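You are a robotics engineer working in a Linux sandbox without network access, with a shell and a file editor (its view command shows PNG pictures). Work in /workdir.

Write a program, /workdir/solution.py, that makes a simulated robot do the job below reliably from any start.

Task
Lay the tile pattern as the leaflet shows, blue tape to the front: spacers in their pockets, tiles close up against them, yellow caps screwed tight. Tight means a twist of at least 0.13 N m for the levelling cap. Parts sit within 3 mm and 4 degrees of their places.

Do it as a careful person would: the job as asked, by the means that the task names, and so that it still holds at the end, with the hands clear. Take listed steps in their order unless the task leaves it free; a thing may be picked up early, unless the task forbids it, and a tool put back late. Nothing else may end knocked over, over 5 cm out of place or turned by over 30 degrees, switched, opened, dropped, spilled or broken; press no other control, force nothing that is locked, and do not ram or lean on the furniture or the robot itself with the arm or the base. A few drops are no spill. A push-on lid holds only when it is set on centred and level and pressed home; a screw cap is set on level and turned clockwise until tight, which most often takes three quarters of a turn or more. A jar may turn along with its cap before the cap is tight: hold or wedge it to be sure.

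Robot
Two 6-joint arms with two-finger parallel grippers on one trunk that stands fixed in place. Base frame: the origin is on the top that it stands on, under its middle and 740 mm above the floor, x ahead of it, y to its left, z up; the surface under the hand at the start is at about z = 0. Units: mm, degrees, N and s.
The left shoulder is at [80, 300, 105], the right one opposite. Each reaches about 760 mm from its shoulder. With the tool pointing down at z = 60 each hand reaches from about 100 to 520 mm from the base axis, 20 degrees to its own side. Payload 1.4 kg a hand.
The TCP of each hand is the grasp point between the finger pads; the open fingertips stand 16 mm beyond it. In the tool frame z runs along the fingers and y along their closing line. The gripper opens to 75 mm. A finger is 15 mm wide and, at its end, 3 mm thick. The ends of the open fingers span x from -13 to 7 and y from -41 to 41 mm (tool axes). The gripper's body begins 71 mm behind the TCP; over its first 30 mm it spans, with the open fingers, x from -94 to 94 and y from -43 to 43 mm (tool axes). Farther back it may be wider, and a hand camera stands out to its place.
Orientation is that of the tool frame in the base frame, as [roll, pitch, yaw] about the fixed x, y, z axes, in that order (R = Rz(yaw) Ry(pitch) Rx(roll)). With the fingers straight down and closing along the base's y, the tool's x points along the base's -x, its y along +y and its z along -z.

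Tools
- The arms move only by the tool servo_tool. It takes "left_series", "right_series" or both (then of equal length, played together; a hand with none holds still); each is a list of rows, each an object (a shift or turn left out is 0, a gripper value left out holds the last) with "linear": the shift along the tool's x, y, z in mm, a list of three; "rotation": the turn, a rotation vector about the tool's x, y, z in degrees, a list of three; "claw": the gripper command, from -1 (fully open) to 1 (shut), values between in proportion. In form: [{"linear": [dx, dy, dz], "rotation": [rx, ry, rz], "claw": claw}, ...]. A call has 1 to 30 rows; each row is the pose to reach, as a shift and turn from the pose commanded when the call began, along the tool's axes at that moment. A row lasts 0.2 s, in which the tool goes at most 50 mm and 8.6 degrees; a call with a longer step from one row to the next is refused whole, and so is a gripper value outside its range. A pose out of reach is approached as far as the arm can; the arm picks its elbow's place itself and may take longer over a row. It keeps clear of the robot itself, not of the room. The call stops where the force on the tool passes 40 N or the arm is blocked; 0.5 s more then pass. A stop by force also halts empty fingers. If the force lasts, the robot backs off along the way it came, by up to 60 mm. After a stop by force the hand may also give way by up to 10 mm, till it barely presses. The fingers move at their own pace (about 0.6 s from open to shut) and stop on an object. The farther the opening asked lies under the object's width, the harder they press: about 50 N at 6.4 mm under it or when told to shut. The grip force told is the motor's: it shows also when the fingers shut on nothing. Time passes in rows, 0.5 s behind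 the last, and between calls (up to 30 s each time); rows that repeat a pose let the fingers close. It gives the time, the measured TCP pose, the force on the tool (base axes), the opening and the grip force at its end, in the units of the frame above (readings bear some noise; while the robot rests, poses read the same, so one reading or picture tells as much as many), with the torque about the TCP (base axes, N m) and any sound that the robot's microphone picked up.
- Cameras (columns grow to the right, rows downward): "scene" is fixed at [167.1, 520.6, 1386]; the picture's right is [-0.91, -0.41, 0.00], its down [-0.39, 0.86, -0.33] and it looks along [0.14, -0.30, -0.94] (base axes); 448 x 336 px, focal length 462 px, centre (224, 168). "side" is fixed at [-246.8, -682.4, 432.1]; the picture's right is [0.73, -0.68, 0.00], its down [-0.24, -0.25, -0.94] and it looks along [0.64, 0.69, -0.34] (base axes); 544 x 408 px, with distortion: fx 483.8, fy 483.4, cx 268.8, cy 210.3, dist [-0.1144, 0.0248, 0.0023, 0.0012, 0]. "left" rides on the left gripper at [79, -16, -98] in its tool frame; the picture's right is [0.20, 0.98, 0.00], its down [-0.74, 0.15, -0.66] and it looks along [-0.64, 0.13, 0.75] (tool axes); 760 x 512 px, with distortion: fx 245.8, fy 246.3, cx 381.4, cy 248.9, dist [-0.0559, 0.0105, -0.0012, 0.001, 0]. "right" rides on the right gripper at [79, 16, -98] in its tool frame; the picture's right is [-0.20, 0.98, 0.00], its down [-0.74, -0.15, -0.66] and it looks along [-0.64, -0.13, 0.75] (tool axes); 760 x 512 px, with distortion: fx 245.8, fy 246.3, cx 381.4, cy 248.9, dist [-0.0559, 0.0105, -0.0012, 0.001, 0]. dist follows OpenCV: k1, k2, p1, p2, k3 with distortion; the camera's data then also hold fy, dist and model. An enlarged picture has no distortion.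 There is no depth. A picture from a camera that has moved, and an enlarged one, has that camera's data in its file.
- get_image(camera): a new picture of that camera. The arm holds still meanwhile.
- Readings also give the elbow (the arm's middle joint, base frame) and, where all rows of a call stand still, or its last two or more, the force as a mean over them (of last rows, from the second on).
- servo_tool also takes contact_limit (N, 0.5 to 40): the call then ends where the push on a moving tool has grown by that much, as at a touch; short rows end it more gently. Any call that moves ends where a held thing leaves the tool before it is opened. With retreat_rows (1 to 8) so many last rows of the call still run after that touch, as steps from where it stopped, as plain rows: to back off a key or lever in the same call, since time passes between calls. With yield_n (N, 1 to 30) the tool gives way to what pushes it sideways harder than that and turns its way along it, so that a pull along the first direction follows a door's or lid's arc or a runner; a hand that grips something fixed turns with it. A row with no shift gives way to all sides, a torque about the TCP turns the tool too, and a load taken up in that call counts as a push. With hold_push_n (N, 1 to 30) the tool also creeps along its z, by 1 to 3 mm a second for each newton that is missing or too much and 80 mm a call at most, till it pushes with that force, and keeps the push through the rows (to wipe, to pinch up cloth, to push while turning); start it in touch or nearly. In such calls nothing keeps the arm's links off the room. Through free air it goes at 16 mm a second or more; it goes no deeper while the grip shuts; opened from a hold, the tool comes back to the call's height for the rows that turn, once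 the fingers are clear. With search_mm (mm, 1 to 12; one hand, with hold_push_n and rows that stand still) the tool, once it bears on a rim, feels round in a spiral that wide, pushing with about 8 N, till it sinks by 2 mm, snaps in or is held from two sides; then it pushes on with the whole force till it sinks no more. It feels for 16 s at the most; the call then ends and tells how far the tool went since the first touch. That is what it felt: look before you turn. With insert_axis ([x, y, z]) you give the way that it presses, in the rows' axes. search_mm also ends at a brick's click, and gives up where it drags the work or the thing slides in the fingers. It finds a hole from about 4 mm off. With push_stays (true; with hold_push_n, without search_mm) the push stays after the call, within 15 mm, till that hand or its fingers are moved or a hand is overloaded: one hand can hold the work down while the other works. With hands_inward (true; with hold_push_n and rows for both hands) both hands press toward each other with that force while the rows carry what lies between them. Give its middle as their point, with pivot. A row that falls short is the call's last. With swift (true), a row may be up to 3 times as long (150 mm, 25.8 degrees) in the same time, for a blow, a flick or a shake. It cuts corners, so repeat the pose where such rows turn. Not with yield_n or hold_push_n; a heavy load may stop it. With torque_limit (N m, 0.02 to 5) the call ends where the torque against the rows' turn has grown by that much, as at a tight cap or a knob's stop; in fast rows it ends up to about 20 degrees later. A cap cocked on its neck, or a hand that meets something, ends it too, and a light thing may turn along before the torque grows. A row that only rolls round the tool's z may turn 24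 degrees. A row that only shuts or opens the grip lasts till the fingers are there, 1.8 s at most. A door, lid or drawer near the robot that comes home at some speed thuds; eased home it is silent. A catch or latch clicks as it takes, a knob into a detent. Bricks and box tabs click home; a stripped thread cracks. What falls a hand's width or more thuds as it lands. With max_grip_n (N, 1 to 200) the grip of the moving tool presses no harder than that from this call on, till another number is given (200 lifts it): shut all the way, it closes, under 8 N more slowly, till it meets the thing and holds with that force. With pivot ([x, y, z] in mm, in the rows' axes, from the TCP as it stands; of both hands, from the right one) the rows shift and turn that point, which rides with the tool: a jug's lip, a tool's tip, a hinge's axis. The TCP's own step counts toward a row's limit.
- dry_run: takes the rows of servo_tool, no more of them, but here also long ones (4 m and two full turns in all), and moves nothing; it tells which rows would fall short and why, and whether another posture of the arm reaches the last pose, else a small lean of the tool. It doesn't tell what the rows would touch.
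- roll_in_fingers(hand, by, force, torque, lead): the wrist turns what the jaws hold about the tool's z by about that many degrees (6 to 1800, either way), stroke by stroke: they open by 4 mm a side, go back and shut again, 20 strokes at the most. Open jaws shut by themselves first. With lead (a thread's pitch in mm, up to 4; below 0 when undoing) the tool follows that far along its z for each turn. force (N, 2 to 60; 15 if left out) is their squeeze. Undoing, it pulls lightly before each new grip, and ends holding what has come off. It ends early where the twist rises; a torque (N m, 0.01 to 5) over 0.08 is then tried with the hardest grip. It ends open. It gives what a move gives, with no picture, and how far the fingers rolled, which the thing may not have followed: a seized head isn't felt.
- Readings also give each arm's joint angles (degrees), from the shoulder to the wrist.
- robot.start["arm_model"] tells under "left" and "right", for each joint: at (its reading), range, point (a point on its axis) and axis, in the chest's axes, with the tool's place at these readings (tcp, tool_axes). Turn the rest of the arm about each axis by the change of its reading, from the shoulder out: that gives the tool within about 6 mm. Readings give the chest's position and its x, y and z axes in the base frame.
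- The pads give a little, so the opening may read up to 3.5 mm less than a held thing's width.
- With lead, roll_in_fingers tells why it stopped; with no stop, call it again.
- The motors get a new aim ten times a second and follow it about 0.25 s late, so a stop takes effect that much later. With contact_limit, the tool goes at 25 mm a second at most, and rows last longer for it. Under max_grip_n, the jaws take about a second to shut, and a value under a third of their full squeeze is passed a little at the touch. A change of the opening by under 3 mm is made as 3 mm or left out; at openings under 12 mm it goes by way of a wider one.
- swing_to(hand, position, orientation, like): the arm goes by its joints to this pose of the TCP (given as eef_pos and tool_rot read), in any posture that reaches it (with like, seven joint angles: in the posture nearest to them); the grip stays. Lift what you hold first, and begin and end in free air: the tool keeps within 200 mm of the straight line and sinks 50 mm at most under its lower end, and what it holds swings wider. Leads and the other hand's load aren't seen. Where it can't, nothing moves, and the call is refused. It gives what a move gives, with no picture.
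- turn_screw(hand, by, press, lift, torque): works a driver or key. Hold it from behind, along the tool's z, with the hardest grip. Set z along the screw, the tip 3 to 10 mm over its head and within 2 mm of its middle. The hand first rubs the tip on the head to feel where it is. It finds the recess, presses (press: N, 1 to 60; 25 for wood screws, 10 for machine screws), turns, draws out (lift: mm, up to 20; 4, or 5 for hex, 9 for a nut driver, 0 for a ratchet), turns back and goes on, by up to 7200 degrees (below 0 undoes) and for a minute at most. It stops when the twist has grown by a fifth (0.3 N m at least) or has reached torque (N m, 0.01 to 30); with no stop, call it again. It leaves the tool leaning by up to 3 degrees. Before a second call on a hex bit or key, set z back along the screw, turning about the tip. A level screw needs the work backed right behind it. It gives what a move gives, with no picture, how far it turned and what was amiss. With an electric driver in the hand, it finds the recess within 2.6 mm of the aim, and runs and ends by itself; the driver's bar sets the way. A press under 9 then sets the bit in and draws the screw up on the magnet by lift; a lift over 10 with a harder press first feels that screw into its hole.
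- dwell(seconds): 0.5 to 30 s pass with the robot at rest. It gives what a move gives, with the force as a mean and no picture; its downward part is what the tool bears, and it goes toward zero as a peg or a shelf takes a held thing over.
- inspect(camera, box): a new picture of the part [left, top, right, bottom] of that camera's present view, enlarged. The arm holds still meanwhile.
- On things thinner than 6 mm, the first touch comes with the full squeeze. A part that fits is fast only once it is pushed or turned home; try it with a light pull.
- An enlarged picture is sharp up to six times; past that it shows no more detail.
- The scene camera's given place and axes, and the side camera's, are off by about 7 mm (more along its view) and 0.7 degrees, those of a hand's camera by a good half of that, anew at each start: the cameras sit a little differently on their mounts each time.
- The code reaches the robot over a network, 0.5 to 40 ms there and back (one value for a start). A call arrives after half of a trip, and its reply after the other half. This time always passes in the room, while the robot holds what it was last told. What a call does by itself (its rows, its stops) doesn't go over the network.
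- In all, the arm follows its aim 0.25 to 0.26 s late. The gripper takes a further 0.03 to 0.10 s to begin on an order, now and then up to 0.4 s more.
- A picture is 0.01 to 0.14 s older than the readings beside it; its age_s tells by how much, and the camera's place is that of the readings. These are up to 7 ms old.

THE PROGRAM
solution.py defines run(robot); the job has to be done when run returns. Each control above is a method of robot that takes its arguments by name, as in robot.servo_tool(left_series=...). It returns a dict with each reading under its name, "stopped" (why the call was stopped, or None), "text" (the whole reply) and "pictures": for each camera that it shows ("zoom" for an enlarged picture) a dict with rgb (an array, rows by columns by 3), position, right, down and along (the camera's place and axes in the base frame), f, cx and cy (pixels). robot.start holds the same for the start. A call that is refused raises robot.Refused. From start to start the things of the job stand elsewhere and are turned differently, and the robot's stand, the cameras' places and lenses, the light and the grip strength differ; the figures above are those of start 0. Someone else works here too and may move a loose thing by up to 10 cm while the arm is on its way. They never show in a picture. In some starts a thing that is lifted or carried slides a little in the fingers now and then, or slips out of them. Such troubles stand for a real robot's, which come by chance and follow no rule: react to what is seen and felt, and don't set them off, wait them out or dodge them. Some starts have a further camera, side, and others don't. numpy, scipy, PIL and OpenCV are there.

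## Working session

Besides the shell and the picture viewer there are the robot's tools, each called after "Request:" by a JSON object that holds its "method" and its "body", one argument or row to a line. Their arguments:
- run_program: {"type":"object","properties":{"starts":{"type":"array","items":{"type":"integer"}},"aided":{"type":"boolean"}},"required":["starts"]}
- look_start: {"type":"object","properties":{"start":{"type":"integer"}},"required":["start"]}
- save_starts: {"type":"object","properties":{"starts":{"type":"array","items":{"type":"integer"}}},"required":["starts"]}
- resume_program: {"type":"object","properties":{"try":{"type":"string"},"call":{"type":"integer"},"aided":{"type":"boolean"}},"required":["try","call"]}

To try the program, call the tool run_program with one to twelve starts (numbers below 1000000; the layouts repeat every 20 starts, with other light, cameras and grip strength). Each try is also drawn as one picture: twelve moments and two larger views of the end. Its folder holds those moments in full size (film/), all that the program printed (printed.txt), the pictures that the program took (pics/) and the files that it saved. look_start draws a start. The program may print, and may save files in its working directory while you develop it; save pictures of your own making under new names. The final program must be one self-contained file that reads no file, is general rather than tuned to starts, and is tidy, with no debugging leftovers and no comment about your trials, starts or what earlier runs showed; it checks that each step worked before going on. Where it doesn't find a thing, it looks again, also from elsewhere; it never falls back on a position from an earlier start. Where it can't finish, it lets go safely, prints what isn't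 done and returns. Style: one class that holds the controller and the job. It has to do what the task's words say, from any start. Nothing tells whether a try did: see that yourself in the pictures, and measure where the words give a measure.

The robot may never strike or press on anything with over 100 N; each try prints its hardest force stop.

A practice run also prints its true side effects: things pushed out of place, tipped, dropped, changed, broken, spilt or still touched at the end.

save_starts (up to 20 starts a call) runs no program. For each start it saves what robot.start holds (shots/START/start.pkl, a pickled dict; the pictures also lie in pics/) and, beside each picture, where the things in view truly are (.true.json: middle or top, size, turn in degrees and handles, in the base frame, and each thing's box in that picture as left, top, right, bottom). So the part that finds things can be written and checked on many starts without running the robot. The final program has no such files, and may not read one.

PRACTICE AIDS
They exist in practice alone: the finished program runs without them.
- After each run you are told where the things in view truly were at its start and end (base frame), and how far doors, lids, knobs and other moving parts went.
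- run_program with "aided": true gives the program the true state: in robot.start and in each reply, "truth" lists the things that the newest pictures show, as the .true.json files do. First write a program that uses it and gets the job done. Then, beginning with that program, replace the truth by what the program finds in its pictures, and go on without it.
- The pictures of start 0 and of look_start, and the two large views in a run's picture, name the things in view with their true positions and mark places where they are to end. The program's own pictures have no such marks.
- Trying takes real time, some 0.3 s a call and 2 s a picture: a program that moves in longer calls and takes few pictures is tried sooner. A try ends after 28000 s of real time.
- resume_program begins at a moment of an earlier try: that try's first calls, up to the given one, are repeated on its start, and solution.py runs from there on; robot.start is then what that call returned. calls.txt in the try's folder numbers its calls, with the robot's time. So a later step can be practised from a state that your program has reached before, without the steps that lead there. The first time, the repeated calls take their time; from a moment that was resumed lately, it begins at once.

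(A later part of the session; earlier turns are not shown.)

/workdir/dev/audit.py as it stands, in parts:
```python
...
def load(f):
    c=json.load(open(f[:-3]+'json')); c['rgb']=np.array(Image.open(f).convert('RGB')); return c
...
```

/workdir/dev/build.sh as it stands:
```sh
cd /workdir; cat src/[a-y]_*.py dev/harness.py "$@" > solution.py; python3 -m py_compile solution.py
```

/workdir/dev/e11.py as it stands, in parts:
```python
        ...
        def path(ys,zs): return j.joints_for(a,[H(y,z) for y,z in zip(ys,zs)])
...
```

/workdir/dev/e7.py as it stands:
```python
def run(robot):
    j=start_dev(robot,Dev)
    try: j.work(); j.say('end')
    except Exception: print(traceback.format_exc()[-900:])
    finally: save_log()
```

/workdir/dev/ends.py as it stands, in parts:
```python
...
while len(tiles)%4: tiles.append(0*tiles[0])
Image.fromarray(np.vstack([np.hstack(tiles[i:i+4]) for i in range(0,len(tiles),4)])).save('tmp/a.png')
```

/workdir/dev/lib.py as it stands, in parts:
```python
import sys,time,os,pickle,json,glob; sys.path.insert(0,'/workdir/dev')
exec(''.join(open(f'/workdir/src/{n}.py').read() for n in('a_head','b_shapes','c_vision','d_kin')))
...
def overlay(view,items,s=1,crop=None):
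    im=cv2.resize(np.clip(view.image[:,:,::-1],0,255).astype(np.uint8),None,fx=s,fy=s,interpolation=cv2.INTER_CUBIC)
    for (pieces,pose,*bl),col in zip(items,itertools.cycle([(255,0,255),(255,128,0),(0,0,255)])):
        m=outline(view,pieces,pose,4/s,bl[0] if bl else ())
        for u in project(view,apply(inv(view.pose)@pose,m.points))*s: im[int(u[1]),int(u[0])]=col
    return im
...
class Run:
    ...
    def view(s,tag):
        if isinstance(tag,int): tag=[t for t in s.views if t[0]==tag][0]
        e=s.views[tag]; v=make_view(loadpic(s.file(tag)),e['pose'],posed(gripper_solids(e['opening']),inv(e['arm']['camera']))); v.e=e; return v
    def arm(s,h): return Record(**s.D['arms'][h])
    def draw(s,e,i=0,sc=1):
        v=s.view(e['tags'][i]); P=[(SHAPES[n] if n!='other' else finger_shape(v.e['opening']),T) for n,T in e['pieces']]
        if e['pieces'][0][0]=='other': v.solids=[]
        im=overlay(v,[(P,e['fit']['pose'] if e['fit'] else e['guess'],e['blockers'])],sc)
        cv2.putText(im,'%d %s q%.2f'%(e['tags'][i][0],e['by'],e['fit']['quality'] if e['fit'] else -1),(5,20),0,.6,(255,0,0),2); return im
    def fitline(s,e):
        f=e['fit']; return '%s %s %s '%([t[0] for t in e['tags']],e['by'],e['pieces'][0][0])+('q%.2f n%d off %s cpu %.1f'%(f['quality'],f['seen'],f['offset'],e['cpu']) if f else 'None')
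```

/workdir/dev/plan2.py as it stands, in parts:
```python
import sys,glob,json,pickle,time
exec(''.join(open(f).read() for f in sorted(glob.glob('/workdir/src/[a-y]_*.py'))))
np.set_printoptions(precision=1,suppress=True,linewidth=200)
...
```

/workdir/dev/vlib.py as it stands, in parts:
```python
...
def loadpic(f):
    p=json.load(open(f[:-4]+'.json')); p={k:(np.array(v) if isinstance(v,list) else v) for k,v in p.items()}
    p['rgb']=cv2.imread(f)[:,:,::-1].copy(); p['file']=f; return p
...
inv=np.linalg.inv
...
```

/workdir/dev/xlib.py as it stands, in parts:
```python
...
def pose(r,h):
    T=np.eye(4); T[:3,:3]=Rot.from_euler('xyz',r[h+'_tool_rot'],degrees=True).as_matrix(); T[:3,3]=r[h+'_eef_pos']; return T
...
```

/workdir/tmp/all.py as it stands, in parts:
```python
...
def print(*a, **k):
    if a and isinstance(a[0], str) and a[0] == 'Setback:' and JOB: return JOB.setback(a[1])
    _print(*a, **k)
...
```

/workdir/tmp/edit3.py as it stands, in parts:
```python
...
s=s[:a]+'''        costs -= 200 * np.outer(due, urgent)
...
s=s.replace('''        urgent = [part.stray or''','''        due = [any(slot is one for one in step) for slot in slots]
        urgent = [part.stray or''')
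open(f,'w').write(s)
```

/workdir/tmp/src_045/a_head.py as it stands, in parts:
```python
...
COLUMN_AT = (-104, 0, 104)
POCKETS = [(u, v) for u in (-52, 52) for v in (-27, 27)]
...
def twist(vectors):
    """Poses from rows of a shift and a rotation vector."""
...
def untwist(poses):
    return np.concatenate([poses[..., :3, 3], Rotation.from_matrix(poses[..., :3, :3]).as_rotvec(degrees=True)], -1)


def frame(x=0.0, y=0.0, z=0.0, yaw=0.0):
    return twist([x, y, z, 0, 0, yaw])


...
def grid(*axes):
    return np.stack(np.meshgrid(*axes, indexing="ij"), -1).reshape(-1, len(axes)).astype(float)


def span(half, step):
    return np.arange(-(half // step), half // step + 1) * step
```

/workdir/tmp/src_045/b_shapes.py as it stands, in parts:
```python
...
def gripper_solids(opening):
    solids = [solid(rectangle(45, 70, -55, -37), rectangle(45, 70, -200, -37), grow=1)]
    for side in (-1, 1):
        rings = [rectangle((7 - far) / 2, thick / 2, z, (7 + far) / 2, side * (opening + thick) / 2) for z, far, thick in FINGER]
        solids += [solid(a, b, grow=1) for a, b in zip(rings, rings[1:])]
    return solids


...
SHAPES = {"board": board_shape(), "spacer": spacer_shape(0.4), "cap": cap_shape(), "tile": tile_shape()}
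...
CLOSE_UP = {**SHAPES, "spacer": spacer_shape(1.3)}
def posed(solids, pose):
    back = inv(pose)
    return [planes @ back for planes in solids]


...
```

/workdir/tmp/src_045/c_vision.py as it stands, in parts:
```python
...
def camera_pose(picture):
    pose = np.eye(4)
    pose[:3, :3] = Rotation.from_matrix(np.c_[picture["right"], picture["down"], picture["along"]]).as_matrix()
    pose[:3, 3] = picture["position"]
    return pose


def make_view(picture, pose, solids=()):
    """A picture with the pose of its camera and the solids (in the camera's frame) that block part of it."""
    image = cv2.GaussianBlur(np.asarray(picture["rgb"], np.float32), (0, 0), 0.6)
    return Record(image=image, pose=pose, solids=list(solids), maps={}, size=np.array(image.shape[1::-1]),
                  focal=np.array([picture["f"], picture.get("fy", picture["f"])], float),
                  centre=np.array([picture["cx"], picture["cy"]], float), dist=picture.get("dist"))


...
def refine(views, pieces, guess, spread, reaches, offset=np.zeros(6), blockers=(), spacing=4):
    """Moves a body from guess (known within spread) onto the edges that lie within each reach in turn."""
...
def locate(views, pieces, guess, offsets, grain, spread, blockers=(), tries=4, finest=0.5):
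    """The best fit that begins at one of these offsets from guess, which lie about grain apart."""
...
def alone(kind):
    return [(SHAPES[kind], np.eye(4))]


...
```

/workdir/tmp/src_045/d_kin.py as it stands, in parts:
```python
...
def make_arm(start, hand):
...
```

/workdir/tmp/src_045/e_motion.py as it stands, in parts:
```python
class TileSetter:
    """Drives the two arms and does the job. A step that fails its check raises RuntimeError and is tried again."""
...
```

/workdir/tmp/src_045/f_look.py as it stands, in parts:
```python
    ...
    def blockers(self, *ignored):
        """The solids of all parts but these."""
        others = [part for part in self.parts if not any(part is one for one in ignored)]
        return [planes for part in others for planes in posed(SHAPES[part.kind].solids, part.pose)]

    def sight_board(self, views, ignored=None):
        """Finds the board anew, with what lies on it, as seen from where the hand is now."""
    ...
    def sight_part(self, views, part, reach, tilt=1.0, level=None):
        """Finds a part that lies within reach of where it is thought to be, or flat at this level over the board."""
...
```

```bash
cd /workdir && export OMP_NUM_THREADS=1 OPENBLAS_NUM_THREADS=1 && cat > tmp/r815.py <<'P'
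import sys; sys.path.insert(0,'/workdir/dev')
from lib import *
src=''.join(open(f).read() for f in sorted(glob.glob('src/[a-y]_*.py'))); exec(src)
d='runs/045_start815/pics/'
S=pickle.load(open(sorted(glob.glob('shots/*/start.pkl'))[0],'rb')); arm=make_arm(S,'left')
def views(a,b):
    return [make_view(p,camera_pose(p),posed(gripper_solids(56),inv(arm.camera))) for p in (loadpic(d+a+'.png'),loadpic(d+b+'.png'))]
def setup(V,caps):
    j=TileSetter.__new__(TileSetter); B=frame(370,90,24,-90)
    loc=[('tile',frame(u,v)) for u in COLUMN_AT for v in (-54,0,54)]+[('spacer',frame(u,v,-4)) for u,v in POCKETS]+[('cap',frame(u,v,z)) for u,v,z in caps]
    pieces=alone('board')+[(SHAPES[k],T) for k,T in loc]
    off=grid(span(35,5),span(35,5),span(20,10),span(4,2),span(4,2),span(8,2))
    f=locate(V,pieces,B,off,5,[40,40,20,5,5,6],tries=12,finest=0.7); print('board q %.2f'%f.quality,f.offset)
    j.board=f.pose; j.parts=[Record(kind=k,pose=f.pose@T,in_hand=None,slot=1) for k,T in loc]; return j
ims=[]
for a,b,caps in (('525_left','526_zoom',[]),('859_left','860_zoom',[(-52,-27,9),(-52,27,9),(52,-27,12.3)])):
    V=views(a,b); j=setup(V,caps); part=j.parts[7]; B=j.board; P0=[p.pose for p in j.parts]
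    rng=np.random.default_rng(0)
    for k in range(10):
        j.board=B@twist(rng.normal(0,1,6)*[2,2,1.5,.4,.4,.4]*(k>0))
        for p,T in zip(j.parts,P0): p.pose=j.board@inv(B)@T@frame(*rng.normal(0,.4,2)*(k>0))
        j.sight_board(V,part); ok=j.sight_part(V[1:],part,6,0.15,0)
        print(a,k,ok,'board',untwist(inv(B)@j.board),'tile',untwist(inv(j.board)@part.pose))
    ims.append(overlay(V[1],[([(SHAPES['tile'],np.eye(4))],part.pose,j.blockers(part))]))
cv2.imwrite('tmp/a.png',np.hstack(ims))
P
timeout 500 python3 tmp/r815.py
```

```text
board q 0.47 [ 4.93 -4.83 -0.05 -1.58 -2.35  0.85]
525_left 0 True board [-0.02 -0.02  0.07  0.03  0.06 -0.04] tile [103.8    0.7    0.51   0.07  -0.05   0.62]
525_left 1 True board [-0.42  0.25 -0.27 -0.34 -0.03  0.12] tile [104.21   0.08   0.66   0.15   0.01   0.43]
525_left 2 True board [ 0.17  0.26  0.08 -0.09 -0.   -0.34] tile [103.61   0.94   0.4    0.1    0.01   0.91]
525_left 3 True board [ 0.43  0.06 -0.04 -0.07  0.18 -0.09] tile [103.34   0.69   0.82   0.09  -0.14   0.66]
525_left 4 True board [-0.18  0.02  0.29 -0.03  0.16 -0.01] tile [103.93   0.58   0.51   0.07  -0.1    0.58]
525_left 5 True board [ 0.34  0.21 -1.22  0.35 -0.49 -0.27] tile [103.59   0.92   0.58   0.05   0.22   0.85]
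525_left 6 True board [ 0.7  -0.6   0.03  0.33  0.02 -0.08] tile [103.1    1.37   0.44   0.02  -0.04   0.67]
525_left 7 True board [ 0.75  0.51 -0.43 -0.34  0.19 -0.42] tile [103.04   0.8    1.17   0.15  -0.16   0.97]
525_left 8 True board [ 0.22  0.5   0.35 -0.37  0.39 -0.26] tile [103.5    0.52   0.88   0.13  -0.24   0.81]
525_left 9 True board [-0.07  0.02 -0.05  0.03  0.07  0.04] tile [103.86   0.5    0.62   0.07  -0.07   0.53]
board q 0.56 [ 4.14 -4.17  0.62 -1.43 -2.07  0.69]
859_left 0 True board [-0.04  0.01  0.08  0.02  0.03 -0.05] tile [104.17   0.94  -0.07   0.03  -0.12   1.16]
859_left 1 True board [ 0.1   0.52 -0.87 -0.08 -0.48 -0.18] tile [104.14   0.68  -0.19   0.08   0.16   1.25]
859_left 2 True board [ 0.14  0.12  0.28  0.31 -0.12 -0.1 ] tile [103.99   0.93  -0.53  -0.    -0.01   1.22]
859_left 3 True board [ 0.2   0.06 -0.14 -0.02  0.02 -0.22] tile [103.94   1.19   0.11   0.04  -0.13   1.32]
859_left 4 True board [-0.09  0.08 -0.34 -0.07 -0.14 -0.03] tile [104.27   0.84  -0.03   0.06  -0.03   1.12]
859_left 5 True board [-0.22  0.48  0.13  0.08 -0.03 -0.52] tile [104.34   1.32  -0.22   0.02  -0.07   1.64]
859_left 6 True board [-0.26 -0.18  0.41  0.14  0.09 -0.08] tile [104.36   1.18  -0.23   0.    -0.14   1.21]
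859_left 7 True board [ 0.26  0.88 -0.48 -0.53 -0.11 -0.27] tile [103.91   0.43   0.19   0.11  -0.03   1.34]
859_left 8 True board [-0.01 -0.24  0.71  0.    0.31  0.15] tile [104.07   0.8   -0.07   0.01  -0.26   0.99]
859_left 9 True board [ 0.1  -0.24 -0.21  0.4  -0.32 -0.05] tile [104.08   1.23  -0.49  -0.     0.07   1.16]
```

```bash
cd /workdir && export OMP_NUM_THREADS=1 OPENBLAS_NUM_THREADS=1 && cat > tmp/revz.py <<'P'
import sys; sys.path.insert(0,'/workdir/dev')
from lib import *
for f in sorted(glob.glob('runs/039*/notes.txt')+glob.glob('runs/04[01]*/notes.txt')+glob.glob('runs/043*/notes.txt')):
    out=[]
    for l in open(f):
        w=l.split()
        if len(w)>6 and w[2]=='check':
            v=np.array(list(map(float,w[6:12])))
            if v[2]<5 and (abs(v[0])>80 or abs(v[0])<20):
                h=np.array([round(v[0]/104)*104,round(v[1]/54)*54]); out.append('%s(%d,%d)x%.1f z%.1f'%(w[0][1:],*(h/[104,54]),v[0]-h[0],v[2]))
    print(f,len(out)); print('  ',' | '.join(out[-26:]))
P
python3 tmp/revz.py | cut -c1-900
```

```text
runs/039_start700/notes.txt 44
   318(-1,-1)x0.2 z0.3 | 336(1,-1)x-0.1 z-0.6 | 342(1,-1)x0.4 z-0.0 | 348(1,-1)x0.5 z-0.1 | 366(0,-1)x0.3 z-0.4 | 373(0,-1)x0.5 z-0.1 | 377(-1,0)x0.0 z-0.2 | 380(-1,1)x0.1 z0.1 | 383(-1,-1)x0.2 z-0.3 | 386(0,0)x-0.3 z0.4 | 389(0,1)x-0.2 z0.4 | 395(0,1)x-0.0 z0.6 | 401(0,1)x-0.0 z0.4 | 404(0,-1)x0.5 z-0.3 | 407(1,0)x-0.6 z0.2 | 410(1,1)x-0.5 z0.3 | 413(1,-1)x0.3 z-0.0 | 416(-1,0)x0.0 z0.0 | 419(-1,1)x0.1 z-0.0 | 422(-1,-1)x0.2 z-0.2 | 425(0,0)x-0.3 z0.1 | 428(0,1)x0.1 z0.1 | 431(0,-1)x0.5 z-0.2 | 434(1,0)x-0.7 z0.1 | 437(1,1)x-0.4 z0.3 | 440(1,-1)x0.3 z-0.0
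runs/039_start705/notes.txt 41
   327(1,-1)x-0.5 z-0.2 | 333(1,-1)x0.2 z0.8 | 339(1,-1)x0.2 z0.5 | 360(0,-1)x-0.1 z-0.2 | 369(0,-1)x-0.1 z-0.4 | 373(-1,0)x0.8 z-0.2 | 376(-1,1)x-0.4 z-0.3 | 382(-1,1)x-0.7 z-0.2 | 388(-1,1)x-0.8 z0.1 | 394(-1,1)x0.9 z0.1 | 397(-1,-1)x-1.6 z0.2 | 400(0,0)x0.1 z0.4 | 403(0,1)x0.6 z-0.1 | 406(0,-1)x-0.1 z0.2 | 409(1,0)x-0.3 z0.4 | 413(1,1)x0.2 z0.7 | 416(1,-1)x0.1 z0.8 | 420(-1,0)x0.8 z0.1 | 423(-1,1)x0.9 z-0.4 | 426(-1,-1)x-0.4 z-0.1 | 429(0,0)x0.3 z0.2 | 432(0,1)x0.8 z0.2 | 435(0,-1)x0.2 z0.1 | 438(1,0)x0.0 z0.3 | 442(1,1)x0.1 z0.7 | 445(1,-1)x0.0 z0.4
runs/039_start708/notes.txt 39
   373(-1,-1)x-0.2 z0.1 | 394(1,-1)x-0.2 z0.3 | 401(1,-1)x-0.3 z0.5 | 407(1,-1)x-0.5 z0.3 | 426(0,-1)x0.3 z0.2 | 433(0,-1)x0.5 z0.4 | 437(-1,0)x-0.4 z0.1 | 440(-1,1)x0.1 z-0.3 | 447(-1,1)x-0.3 z0.2 | 453(-1,1)x-0.4 z0.0 | 456(-1,-1)x-0.1 z-0.3 | 459(0,0)x-0.2 z0.3 | 462(0,1)x0.3 z0.3 | 465(0,-1)x0.4 z-0.1 | 468(1,0)x-0.1 z0.2 | 471(1,1)x-0.6 z0.2 | 474(1,-1)x-0.2 z0.3 | 477(-1,0)x-0.4 z-0.3 | 480(-1,1)x-0.1 z0.0 | 483(-1,-1)x-0.1 z-0.2 | 486(0,0)x-0.1 z0.1 | 489(0,1)x0.4 z0.0 | 492(0,-1)x0.4 z-0.0 | 495(1,0)x-0.2 z0.2 | 498(1,1)x-0.6 z0.2 | 501(1,-1)x-0.1 z0.4
runs/039_start716/notes.txt 43
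   329(1,-1)x-0.5 z-0.2 | 350(-1,-1)x0.2 z0.0 | 354(-1,-1)x0.1 z-0.2 | 361(-1,-1)x0.3 z-0.4 | 367(-1,-1)x0.5 z-0.0 | 389(0,-1)x0.4 z-0.4 | 395(0,-1)x0.5 z-0.1 | 398(-1,0)x-0.3 z-0.0 | 401(-1,1)x0.0 z0.2 | 404(-1,-1)x0.6 z0.0 | 407(0,0)x-0.0 z0.4 | 410(0,1)x0.0 z0.5 | 417(0,1)x-0.1 z0.3 | 420(0,-1)x-0.2 z-0.2 | 423(1,0)x-0.2 z0.2 | 426(1,1)x0.1 z0.4 | 429(1,-1)x-0.4 z-0.3 | 432(-1,0)x-0.2 z0.1 | 435(-1,1)x-0.2 z0.2 | 438(-1,-1)x0.6 z0.0 | 441(0,0)x-0.2 z0.3 | 444(0,1)x0.1 z0.3 | 447(0,-1)x-0.3 z-0.1 | 450(1,0)x-0.2 z0.0 | 453(1,1)x0.1 z0.3 | 456(1,-1)x-0.5 z-0.3
runs/039_start739/notes.txt 42
   364(-1,-1)x-0.6 z0.5 | 370(-1,-1)x-0.3 z0.3 | 389(1,-1)x0.4 z0.2 | 397(1,-1)x0.4 z0.5 | 418(0,-1)x1.2 z-0.5 | 427(0,-1)x0.8 z0.1 | 434(0,-1)x0.6 z-0.1 | 437(-1,0)x-0.4 z-0.1 | 441(-1,1)x0.4 z0.4 | 444(-1,-1)x-0.6 z-0.3 | 447(0,0)x-0.7 z0.2 | 450(0,1)x-0.5 z0.5 | 459(0,1)x0.0 z0.4 | 462(0,-1)x0.8 z-0.4 | 465(1,0)x-0.2 z-0.0 | 468(1,1)x-0.6 z0.4 | 471(1,-1)x0.4 z0.2 | 474(-1,0)x-0.2 z-0.1 | 477(-1,1)x0.4 z0.0 | 480(-1,-1)x-0.4 z-0.4 | 483(0,0)x-0.8 z0.0 | 486(0,1)x0.1 z0.1 | 489(0,-1)x0.9 z-0.2 | 492(1,0)x-0.3 z0.1 | 495(1,1)x-0.6 z0.4 | 498(1,-1)x0.4 z0.2
runs/040_start739/notes.txt 22
   437(-1,0)x-0.4 z-0.2 | 441(-1,1)x0.4 z0.5 | 444(-1,-1)x-0.6 z-0.4 | 450(-1,-1)x-0.4 z0.2 | 453(0,0)x-0.9 z0.3 | 456(0,1)x-0.6 z0.7 | 463(0,1)x-0.1 z0.6 | 466(0,-1)x1.2 z-0.6 | 469(1,0)x-0.1 z-0.2 | 473(1,1)x-0.4 z0.2 | 480(1,1)x-0.7 z-0.0 | 483(1,1)x-0.6 z0.2 | 486(1,-1)x0.6 z0.3 | 489(-1,0)x-0.3 z0.1 | 493(-1,1)x0.4 z0.3 | 496(-1,-1)x0.1 z-0.6 | 499(0,0)x-0.5 z-0.4 | 502(0,1)x-0.1 z0.2 | 505(0,-1)x1.2 z-0.4 | 508(1,0)x-0.1 z0.1 | 511(1,1)x-0.7 z0.4 | 514(1,-1)x0.7 z0.0
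runs/041_start739/notes.txt 31
   456(0,1)x-0.4 z0.5 | 463(0,1)x0.0 z0.3 | 466(0,-1)x1.1 z-0.5 | 469(1,0)x0.2 z-0.2 | 473(1,1)x-0.5 z-0.1 | 479(1,1)x-0.7 z-0.2 | 482(1,1)x-0.6 z0.0 | 485(1,-1)x0.5 z0.4 | 488(-1,0)x-0.1 z0.1 | 492(-1,1)x0.4 z0.3 | 495(-1,-1)x-0.4 z-0.2 | 498(0,0)x-0.5 z-0.2 | 501(0,1)x-0.0 z0.2 | 504(0,-1)x1.0 z-0.4 | 507(1,0)x-0.2 z0.0 | 510(1,1)x-0.6 z0.1 | 513(1,-1)x0.6 z0.0 | 568(0,0)x-0.5 z0.2 | 571(0,-1)x0.1 z0.0 | 574(1,0)x-0.1 z-0.0 | 577(1,-1)x0.5 z0.0 | 678(0,1)x-0.1 z0.2 | 681(1,1)x0.3 z0.3 | 783(-1,0)x-0.1 z-0.1 | 786(-1,-1)x-0.4 z-0.2 | 893(-1,1)x0.5 z0.1
runs/043_start2/notes.txt 5
   156(-1,0)x-0.3 z-0.1 | 173(1,0)x-0.3 z-0.0 | 190(0,0)x-0.1 z-0.1 | 210(-1,1)x0.6 z-0.5 | 214(-1,1)x0.9 z-0.0
runs/043_start402/notes.txt 5
   154(-1,0)x-0.5 z0.1 | 170(1,0)x-0.2 z-0.1 | 187(0,0)x-0.3 z0.0 | 206(-1,1)x0.2 z0.6 | 210(-1,1)x0.9 z0.7
runs/043_start602/notes.txt 5
   165(-1,0)x-0.1 z-0.0 | 182(1,0)x-0.2 z0.1 | 198(0,0)x-0.0 z0.0 | 219(-1,1)x0.3 z0.3 | 223(-1,1)x0.8 z0.5
runs/043_start802/notes.txt 4
   198(-1,0)x0.4 z-0.0 | 215(1,0)x0.8 z-0.1 | 237(0,0)x-0.1 z0.0 | 265(-1,1)x0.1 z0.4
```

```bash
cd /workdir && sh dev/build.sh dev/e7.py && tail -4 solution.py
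```

```text
    j=start_dev(robot,Dev)
    try: j.work(); j.say('end')
    except Exception: print(traceback.format_exc()[-900:])
    finally: save_log()
```

Request:
{"method": "run_program", "body": {
  "starts": [815]
}}

```text
start 815: the program ran to its end; ended at 1575 s after 857 calls; force stops 0; side effects: none; picture: runs/046_start815/film.png
truly, at the start (base frame, mm): backer board middle [370.0, 90.0, 23.0], turned -90.0 degrees; glazed tile middle [370.0, 475.0, 23.0], turned -90.0 degrees; glazed tile middle [265.0, 345.0, 23.0], turned -90.0 degrees; glazed tile middle [370.0, -165.0, 23.0], turned -90.0 degrees; glazed tile middle [475.0, 345.0, 23.0], turned -90.0 degrees; glazed tile middle [475.0, -165.0, 23.0], turned -90.0 degrees; glazed tile middle [265.0, 475.0, 23.0], turned -90.0 degrees; glazed tile middle [265.0, -165.0, 23.0], turned -90.0 degrees; glazed tile middle [370.0, 345.0, 23.0], turned -90.0 degrees; glazed tile middle [475.0, 475.0, 23.0], turned -90.0 degrees; levelling spacer middle [266.0, -251.0, 32.0], turned -44.0 degrees; levelling spacer middle [330.0, -260.0, 32.0], turned -90.0 degrees; levelling spacer middle [410.0, -260.0, 32.0], turned -90.0 degrees; levelling spacer middle [490.0, -260.0, 32.0], turned -90.0 degrees; levelling cap middle [250.0, -322.0, 24.0], turned -90.0 degrees; levelling cap middle [330.0, -322.0, 24.0], turned -90.0 degrees
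truly, at the end (base frame, mm): backer board middle [370.0, 90.0, 23.0], turned -90.0 degrees; glazed tile middle [370.0, -15.0, 29.0], turned 91.0 degrees; glazed tile middle [425.0, 193.0, 29.0], turned 90.0 degrees; glazed tile middle [316.0, -15.0, 29.0], turned 90.0 degrees; glazed tile middle [370.0, 194.0, 29.0], turned 90.0 degrees; glazed tile middle [424.0, -15.0, 29.0], turned -90.0 degrees; glazed tile middle [424.0, 90.0, 29.0], turned 90.0 degrees; glazed tile middle [315.0, 90.0, 29.0], turned -89.0 degrees; glazed tile middle [316.0, 194.0, 29.0], turned 90.0 degrees; glazed tile middle [370.0, 90.0, 29.0], turned 90.0 degrees; levelling spacer middle [343.0, 38.0, 41.0], turned 178.0 degrees; levelling spacer middle [397.0, 38.0, 41.0], turned -2.0 degrees; levelling spacer middle [343.0, 142.0, 41.0], turned -180.0 degrees; levelling spacer middle [397.0, 142.0, 41.0], turned 178.0 degrees; levelling cap middle [397.0, 38.0, 46.0], turned 35.0 degrees; levelling cap middle [343.0, 38.0, 46.0], turned -179.0 degrees
All parts are home and the caps are tight.
[857 1575s] end
```

```bash
cd /workdir && cp tmp/solution_045.py solution.py && export OMP_NUM_THREADS=1 OPENBLAS_NUM_THREADS=1 && grep -n "check\|done\|stroke \|tighten" runs/046_start815/notes.txt | sed -n '45,130p' | cut -c1-170; python3 - <<'P'
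import sys; sys.path.insert(0,'/workdir/dev')
from lib import *
r=Run('runs/046_start815')
for e in r.fits:
    if e['tags'][0][0]>740 and e['by'] in('sight_board',) : print(r.fitline(e))
P
```

```text
169:[420 758s]   check q 0.59 0.69 -104.4 -54.2 -0.4 0.1 0.1 0.0
170:[423 762s]   check q 0.55 0.74 -0.5 0.2 0.4 0.0 -0.1 0.1
171:[426 766s]   check q 0.60 0.74 0.3 53.2 0.2 0.0 -0.1 -0.0
172:[429 771s]   check q 0.61 0.72 0.4 -53.1 0.2 0.0 -0.0 0.0
173:[432 776s]   check q 0.57 0.73 104.0 0.0 -0.0 -0.0 0.0 0.2
174:[435 780s]   check q 0.63 0.72 104.0 54.7 0.3 -0.0 -0.1 0.2
175:[438 784s]   check q 0.61 0.74 103.8 -54.1 0.5 0.0 -0.1 -0.1
182:[452 817s]   check q 0.60 0.79 104.4 -52.9 9.1 0.0 -0.1 -0.1
189:[466 843s]   check q 0.60 0.77 105.1 0.8 9.4 -0.2 0.0 120.0
197:[481 870s]   check q 0.59 0.82 -52.5 -27.1 19.4 -0.4 -0.1 0.2
198:[481 870s]   stroke left sweep 195 lean 0 cost -83
199:[484 877s]   check q 0.58 0.80 -52.2 -27.1 19.6 -0.2 -0.2 0.2
206:[514 938s]   check q 0.56 0.81 -52.3 -27.0 12.8 -0.3 -0.2 0.2
207:[518 948s]   check q 0.60 0.51 -105.8 -0.2 -0.2 0.0 0.0 0.6
208:[521 952s]   check q 0.62 0.68 -104.4 -54.5 -0.2 0.0 0.0 -0.0
209:[524 956s]   check q 0.60 0.74 -0.2 -0.1 0.1 0.0 0.0 0.2
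210:[527 960s]   check q 0.63 0.69 0.7 -53.7 -0.0 0.0 0.1 0.8
211:[531 970s]   check q 0.58 0.79 -52.0 -27.2 12.6 0.0 -0.0 0.2
216:[557 1015s]   tighten at -52.4 -26.9 0.0 drag 0.03 turned 6 -0.01 0.03 0.01 0.10 0.15 0.19 0.20 0.23 0.21 0.24
217:[561 1017s]   check q 0.55 0.77 -51.9 -27.2 9.3 0.0 -0.1 0.2
218:[561 1017s]   done 0.1 -0.1 0.0 0.0 0.0
226:[575 1039s]   check q 0.58 0.81 -52.5 26.5 19.2 -0.2 0.1 45.1
227:[575 1039s]   stroke left sweep 195 lean 0 cost -83
228:[578 1046s]   check q 0.62 0.81 -51.9 26.6 19.1 -0.1 -0.2 45.1
235:[608 1109s]   check q 0.57 0.80 -52.0 26.7 12.3 -0.2 -0.1 45.1
236:[612 1118s]   check q 0.67 0.65 -103.4 54.3 -0.1 0.0 0.0 -0.2
237:[615 1122s]   check q 0.60 0.74 0.7 53.4 -0.0 0.0 -0.0 -0.3
238:[619 1132s]   check q 0.62 0.78 -51.8 26.8 12.5 -0.1 -0.1 45.1
243:[648 1179s]   tighten at -52.3 26.7 0.0 drag 0.03 turned 5 -0.01 0.03 0.07 0.18 0.16 0.12 0.13 0.14 0.20 0.22 0.24 0.21 0.23
244:[652 1181s]   check q 0.58 0.75 -52.0 26.8 8.5 -0.4 -0.1 45.1
245:[652 1181s]   done -0.0 -0.1 0.0 0.0 0.0
253:[668 1215s]   check q 0.55 0.80 52.3 -26.5 19.6 0.2 -0.2 -0.3
254:[668 1215s]   stroke left sweep 195 lean 0 cost -75
255:[673 1228s]   check q 0.54 0.84 52.2 -27.0 19.4 -0.2 -0.4 -0.3
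262:[704 1292s]   check q 0.55 0.81 51.8 -27.4 13.0 -0.3 -0.5 -0.3
263:[707 1300s]   check q 0.61 0.73 104.1 0.1 0.2 0.0 -0.0 0.2
264:[710 1304s]   check q 0.66 0.76 104.2 -54.2 0.3 0.0 -0.0 0.3
265:[713 1313s]   check q 0.54 0.78 51.9 -27.2 12.8 -0.2 -0.4 -0.3
270:[743 1362s]   tighten at 51.1 -26.9 0.1 drag 0.03 turned 6 -0.03 0.00 0.05 0.07 0.18 0.20 0.17 0.17 0.14 0.21 0.22 0.20 0.19 0.22
271:[747 1364s]   check q 0.58 0.77 52.2 -27.0 9.2 -0.1 -0.3 -0.3
272:[747 1364s]   done 0.1 -0.0 0.0 0.0 0.0
280:[763 1393s]   check q 0.49 0.85 51.9 27.3 19.7 -0.1 -0.0 -150.0
281:[763 1393s]   stroke left sweep 195 lean 4 cost -69
282:[767 1405s]   check q 0.60 0.80 52.2 27.0 19.3 0.2 -0.1 -150.0
290:[802 1484s]   check q 0.59 0.78 52.3 27.0 11.1 0.3 -0.3 -150.0
291:[806 1493s]   check q 0.63 0.63 99.2 54.7 0.1 0.0 -0.0 0.2
293:[813 1503s]   check q 0.63 0.61 104.5 55.4 0.2 0.1 0.0 0.2
295:[819 1510s]   check q 0.65 0.74 104.6 54.5 0.2 0.0 0.0 0.2
296:[819 1510s]   done 0.3 0.2 0.0 0.1 0.0
297:[822 1515s]   check q 0.59 0.75 104.6 54.3 0.1 -0.0 0.0 0.1
298:[826 1524s]   check q 0.61 0.79 52.3 26.8 11.1 0.1 -0.4 -150.0
303:[849 1563s]   tighten at 51.2 27.0 0.1 drag 0.03 turned 6 -0.04 -0.01 0.07 0.09 0.14 0.26 0.25 0.23 0.22 0.20
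304:[853 1566s]   check q 0.61 0.79 52.2 26.8 9.1 0.1 -0.3 -150.0
305:[853 1566s]   done 0.1 -0.1 0.0 0.0 0.0
[746, 747] sight_board board q0.58 n2305 off [-1.28 -0.35 -0.13 -0.18  0.04 -0.03] cpu 1.2
[754, 755] sight_board board q0.60 n2624 off [ 1.32  2.64  0.62  0.27 -0.08 -0.29] cpu 1.6
[762, 763] sight_board board q0.49 n2194 off [-0.13 -0.2   0.19  0.15 -0.04  0.09] cpu 1.3
[762, 763] sight_board board q0.49 n2194 off [-0.12 -0.2   0.2   0.16 -0.04  0.09] cpu 2.8
[766, 767] sight_board board q0.60 n2165 off [-1.12 -1.73 -1.36 -0.29  0.04  0.19] cpu 1.4
[801, 802] sight_board board q0.59 n2116 off [-0.26 -1.33  0.41 -0.2   0.07 -0.02] cpu 1.3
[805, 806] sight_board board q0.63 n1671 off [ 0.1   0.32 -1.54  0.19 -0.16  0.13] cpu 1.2
[812, 813] sight_board board q0.63 n1740 off [-0.09  0.01 -0.05 -0.02  0.1  -0.09] cpu 1.4
[818, 819] sight_board board q0.65 n1769 off [ 0.16  0.5  -0.3   0.08 -0.13 -0.03] cpu 1.3
[821, 822] sight_board board q0.59 n1637 off [-0.04 -0.28  0.99  0.08 -0.11  0.05] cpu 1.3
[825, 826] sight_board board q0.61 n2142 off [ 1.26  0.48  0.61  0.02  0.11 -0.18] cpu 1.4
[852, 853] sight_board board q0.61 n2154 off [-0.7   0.15  0.31  0.07  0.    0.11] cpu 1.4
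```

```bash
cd /workdir && export OMP_NUM_THREADS=1 OPENBLAS_NUM_THREADS=1 && sed -n 235,262p src/c_vision.py && grep -n "def polish" -A16 src/c_vision.py && python3 - <<'P'
import sys; sys.path.insert(0,'/workdir/dev')
from lib import *
r=Run('runs/046_start815'); ims=[]
for e in r.fits:
    if e['tags'][0][0] in (806,813,518,819) and e['by']=='sight_part':
        print(r.fitline(e),'merit %.2f weakest %.2f'%(e['fit']['merit'],e['fit']['weakest'])); ims.append(cv2.resize(r.draw(e),(760,512)))
cv2.imwrite('tmp/a.png',np.vstack([np.hstack(ims[:2]),np.hstack(ims[2:4])]))
P
```

```text
def polish(views, pieces, fit, guess, spread, blockers=()):
    """Tries the neighbouring fits too, since edges that run close together are easily taken for one another."""
    offset, merit = fit.offset, 0
    for change in np.r_[np.zeros((1, 6)), np.eye(6)[:5], -np.eye(6)[:5]] * np.minimum(1.5, 1.5 * np.array(spread)):
        other = refine(views, pieces, guess, spread, (0.9, 0.6, 0.4), offset + change, blockers, 8)
        if other and other.merit > 1.08 * merit:
            offset, merit = other.offset, other.merit
    return refine(views, pieces, guess, spread, (0.5, 0.4), offset, blockers) or fit


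def standing_out(view, poses, gap):
    """How much tiles at these poses differ from their ground, on the side where they differ least."""
    rims = []
    for grow in (-gap, gap):
        long_sides, short_sides = grid([-1, 1], np.linspace(-38, 38, 6)), grid([-1, 1], np.linspace(-14, 14, 6))
        rims.append(np.c_[np.r_[long_sides[:, ::-1] * [1, 25 + grow], short_sides * [50 + grow, 1]], np.full(24, 8)])
    points = np.concatenate(rims) @ poses[:, :3, :3].transpose(0, 2, 1) + poses[:, None, :3, 3]
    seen = in_sight(view, points.reshape(-1, 3)).reshape(-1, 2, 4, 6).all(1)
    inner, outer = colours_at(view, points).reshape(-1, 2, 4, 6, 3).swapaxes(0, 1)
    contrast = np.where(seen, norm(inner - outer, axis=3) / (norm(inner + outer, axis=3) + 60), np.inf)
    return np.where(seen.sum(2) > 2, np.sort(contrast)[..., 2], 0).min(1)


def unevenness(view, pose):
    """How much the colour changes along a tile's face."""
    face = apply(pose, grid(span(42, 3), span(18, 6), [9]))
237:def polish(views, pieces, fit, guess, spread, blockers=()):
238-    """Tries the neighbouring fits too, since edges that run close together are easily taken for one another."""
239-    offset, merit = fit.offset, 0
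240-    for change in np.r_[np.zeros((1, 6)), np.eye(6)[:5], -np.eye(6)[:5]] * np.minimum(1.5, 1.5 * np.array(spread)):
241-        other = refine(views, pieces, guess, spread, (0.9, 0.6, 0.4), offset + change, blockers, 8)
242-        if other and other.merit > 1.08 * merit:
243-            offset, merit = other.offset, other.merit
244-    return refine(views, pieces, guess, spread, (0.5, 0.4), offset, blockers) or fit
245-
246-
247-def standing_out(view, poses, gap):
248-    """How much tiles at these poses differ from their ground, on the side where they differ least."""
249-    rims = []
250-    for grow in (-gap, gap):
251-        long_sides, short_sides = grid([-1, 1], np.linspace(-38, 38, 6)), grid([-1, 1], np.linspace(-14, 14, 6))
252-        rims.append(np.c_[np.r_[long_sides[:, ::-1] * [1, 25 + grow], short_sides * [50 + grow, 1]], np.full(24, 8)])
253-    points = np.concatenate(rims) @ poses[:, :3, :3].transpose(0, 2, 1) + poses[:, None, :3, 3]
[518] sight_part tile q0.51 n380 off [-0.27  0.16  0.02  0.04 -0.23  0.13] cpu 0.3 merit 2.86 weakest 0.40
[806] sight_part tile q0.63 n222 off [-4.8   0.06  0.14  0.03 -0.01 -0.  ] cpu 0.3 merit 3.11 weakest 0.46
[813] sight_part tile q0.61 n303 off [3.63 1.19 0.14 0.02 0.03 0.17] cpu 0.3 merit 3.32 weakest 0.48
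[819] sight_part tile q0.74 n347 off [ 0.18 -0.04  0.08 -0.01  0.01  0.18] cpu 0.3 merit 4.28 weakest 0.72
```

View /workdir/tmp/a.png

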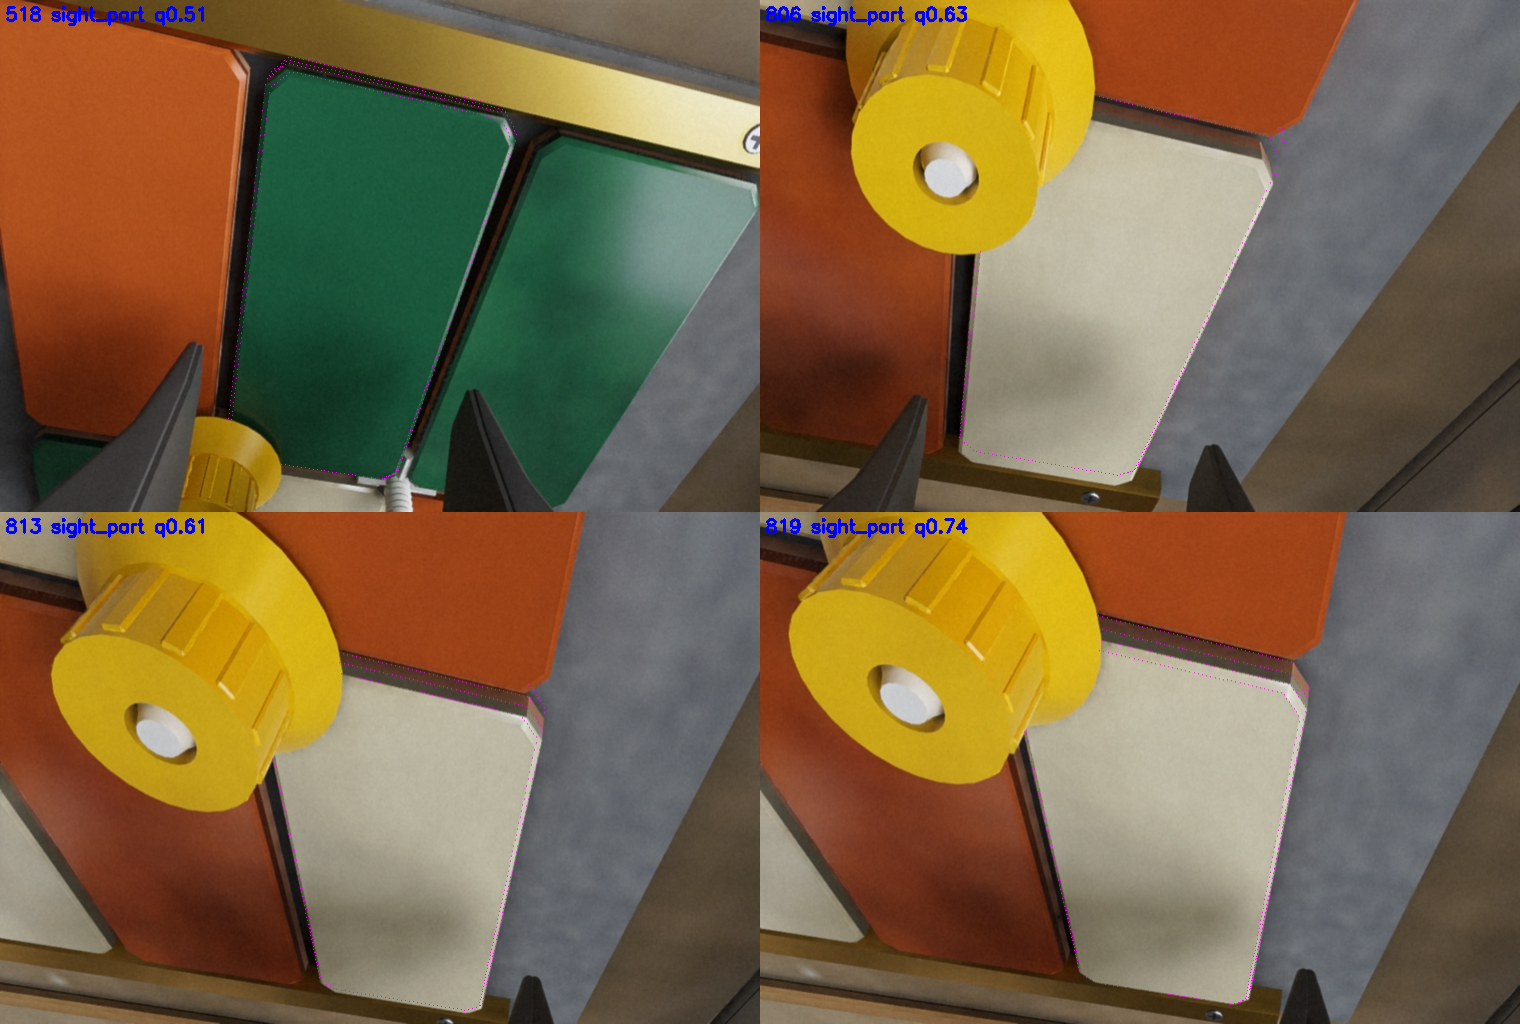

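```bash
cd /workdir && export OMP_NUM_THREADS=1 OPENBLAS_NUM_THREADS=1 && nproc && cat > tmp/lock.py <<'P'
import sys; sys.path.insert(0,'/workdir/dev')
from lib import *
from multiprocessing import Pool
def job(d):
    r=Run(d); out=[]; P=[(CLOSE_UP['tile'],np.eye(4))]; board=None; ncap=0
    for e in r.fits:
        if e['by']=='sight_board' and e['fit']: board=e['fit']['pose']
        if e['by']=='sight_part' and e['pieces'][0][0]=='cap': ncap+=1
        if e['by']=='sight_part' and e['pieces'][0][0]=='tile' and e['spread'][2]<1 and e['fit'] and ncap:
            v=[r.view(e['tags'][0])]; g=e['guess']; res=[]
            for dx in (0,-4.5,4.5):
                f=refine(v,P,g,e['spread'],np.geomspace(2.25,.5,4),np.r_[dx,0,0,0,0,0],e['blockers'])
                res.append('%5.1f m%.2f w%.2f q%.2f'%((inv(board)@f.pose)[0,3],f.merit,f.weakest,f.quality))
            out.append('%s %d got %.1f m%.2f | '%(d[5:],e['tags'][0][0],(inv(board)@e['fit']['pose'])[0,3],e['fit']['merit'])+' | '.join(res))
    return out
for o in Pool(3).map(job,['runs/046_start815','runs/041_start739','runs/040_start739']): print('\n'.join(o))
P
timeout 300 python3 tmp/lock.py
```

```text
1
046_start815 518 got -104.5 m2.86 | -104.5 m2.86 w0.40 q0.51 | -108.0 m2.86 w0.15 q0.59 | -102.4 m2.86 w0.34 q0.49
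046_start815 521 got -104.4 m4.00 | -104.4 m4.00 w0.61 q0.68 | -108.4 m3.11 w0.15 q0.64 | -102.4 m2.48 w0.17 q0.42
046_start815 524 got -0.2 m4.10 |  -0.2 m4.10 w0.69 q0.74 |  -3.7 m2.75 w0.24 q0.50 |   3.6 m2.70 w0.22 q0.49
046_start815 527 got 0.7 m3.92 |   0.7 m3.92 w0.66 q0.69 |  -5.9 m2.79 w0.29 q0.56 |   4.0 m2.49 w0.19 q0.44
046_start815 612 got -103.4 m3.87 | -104.5 m3.16 w0.43 q0.55 | -107.2 m3.00 w0.13 q0.61 | -100.7 m2.16 w0.10 q0.36
046_start815 615 got 0.7 m4.15 |   0.7 m4.15 w0.71 q0.74 |  -4.7 m2.93 w0.32 q0.59 |   2.2 m2.92 w0.31 q0.52
046_start815 707 got 104.1 m4.08 | 104.1 m4.08 w0.71 q0.73 |  99.0 m3.09 w0.39 q0.63 | 105.9 m2.90 w0.30 q0.52
046_start815 710 got 104.2 m4.25 | 104.2 m4.25 w0.72 q0.76 |  98.8 m2.88 w0.25 q0.58 | 107.0 m2.75 w0.23 q0.49
046_start815 806 got 99.2 m3.11 | 103.9 m3.11 w0.46 q0.59 |  99.2 m3.11 w0.46 q0.63 | 107.8 m2.71 w0.35 q0.51
046_start815 813 got 102.8 m3.32 |  99.0 m3.17 w0.48 q0.62 |  94.5 m2.45 w0.12 q0.49 | 102.8 m3.32 w0.48 q0.61
046_start815 819 got 104.6 m4.28 | 104.6 m4.19 w0.69 q0.71 |  99.4 m3.04 w0.46 q0.58 | 108.3 m2.88 w0.33 q0.49
046_start815 822 got 104.6 m4.24 | 104.6 m4.24 w0.72 q0.75 |  99.1 m3.07 w0.46 q0.62 | 107.9 m2.68 w0.30 q0.49
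041_start739 568 got -0.5 m3.89 |  -0.5 m3.89 w0.58 q0.68 |  -3.7 m2.60 w0.33 q0.45 |   5.0 m2.36 w0.18 q0.47
041_start739 571 got 0.1 m3.46 |   0.1 m3.46 w0.58 q0.59 |  -1.7 m2.40 w0.27 q0.42 |   5.8 m2.47 w0.29 q0.46
041_start739 574 got 103.9 m3.84 | 103.9 m3.84 w0.61 q0.64 | 101.3 m2.65 w0.29 q0.45 | 107.5 m2.79 w0.14 q0.57
041_start739 577 got 104.5 m4.25 | 104.5 m4.25 w0.62 q0.70 | 102.7 m2.42 w0.20 q0.40 | 108.4 m2.43 w0.08 q0.45
041_start739 678 got -0.1 m4.11 |  -0.1 m4.11 w0.63 q0.73 |  -2.7 m3.00 w0.50 q0.54 |   3.9 m2.48 w0.32 q0.49
041_start739 681 got 104.3 m3.75 | 104.3 m3.75 w0.60 q0.63 | 101.9 m2.46 w0.25 q0.41 | 104.3 m3.75 w0.60 q0.63
041_start739 783 got -104.1 m4.47 | -104.1 m4.47 w0.65 q0.72 | -108.5 m3.36 w0.13 q0.64 | -102.3 m3.25 w0.32 q0.54
041_start739 786 got -104.4 m4.79 | -104.4 m4.79 w0.77 q0.79 | -109.0 m3.35 w0.12 q0.64 | -103.1 m3.64 w0.48 q0.62
041_start739 893 got -103.5 m4.36 | -103.5 m4.36 w0.68 q0.71 | -106.9 m3.37 w0.41 q0.61 | -100.9 m2.95 w0.28 q0.49
```

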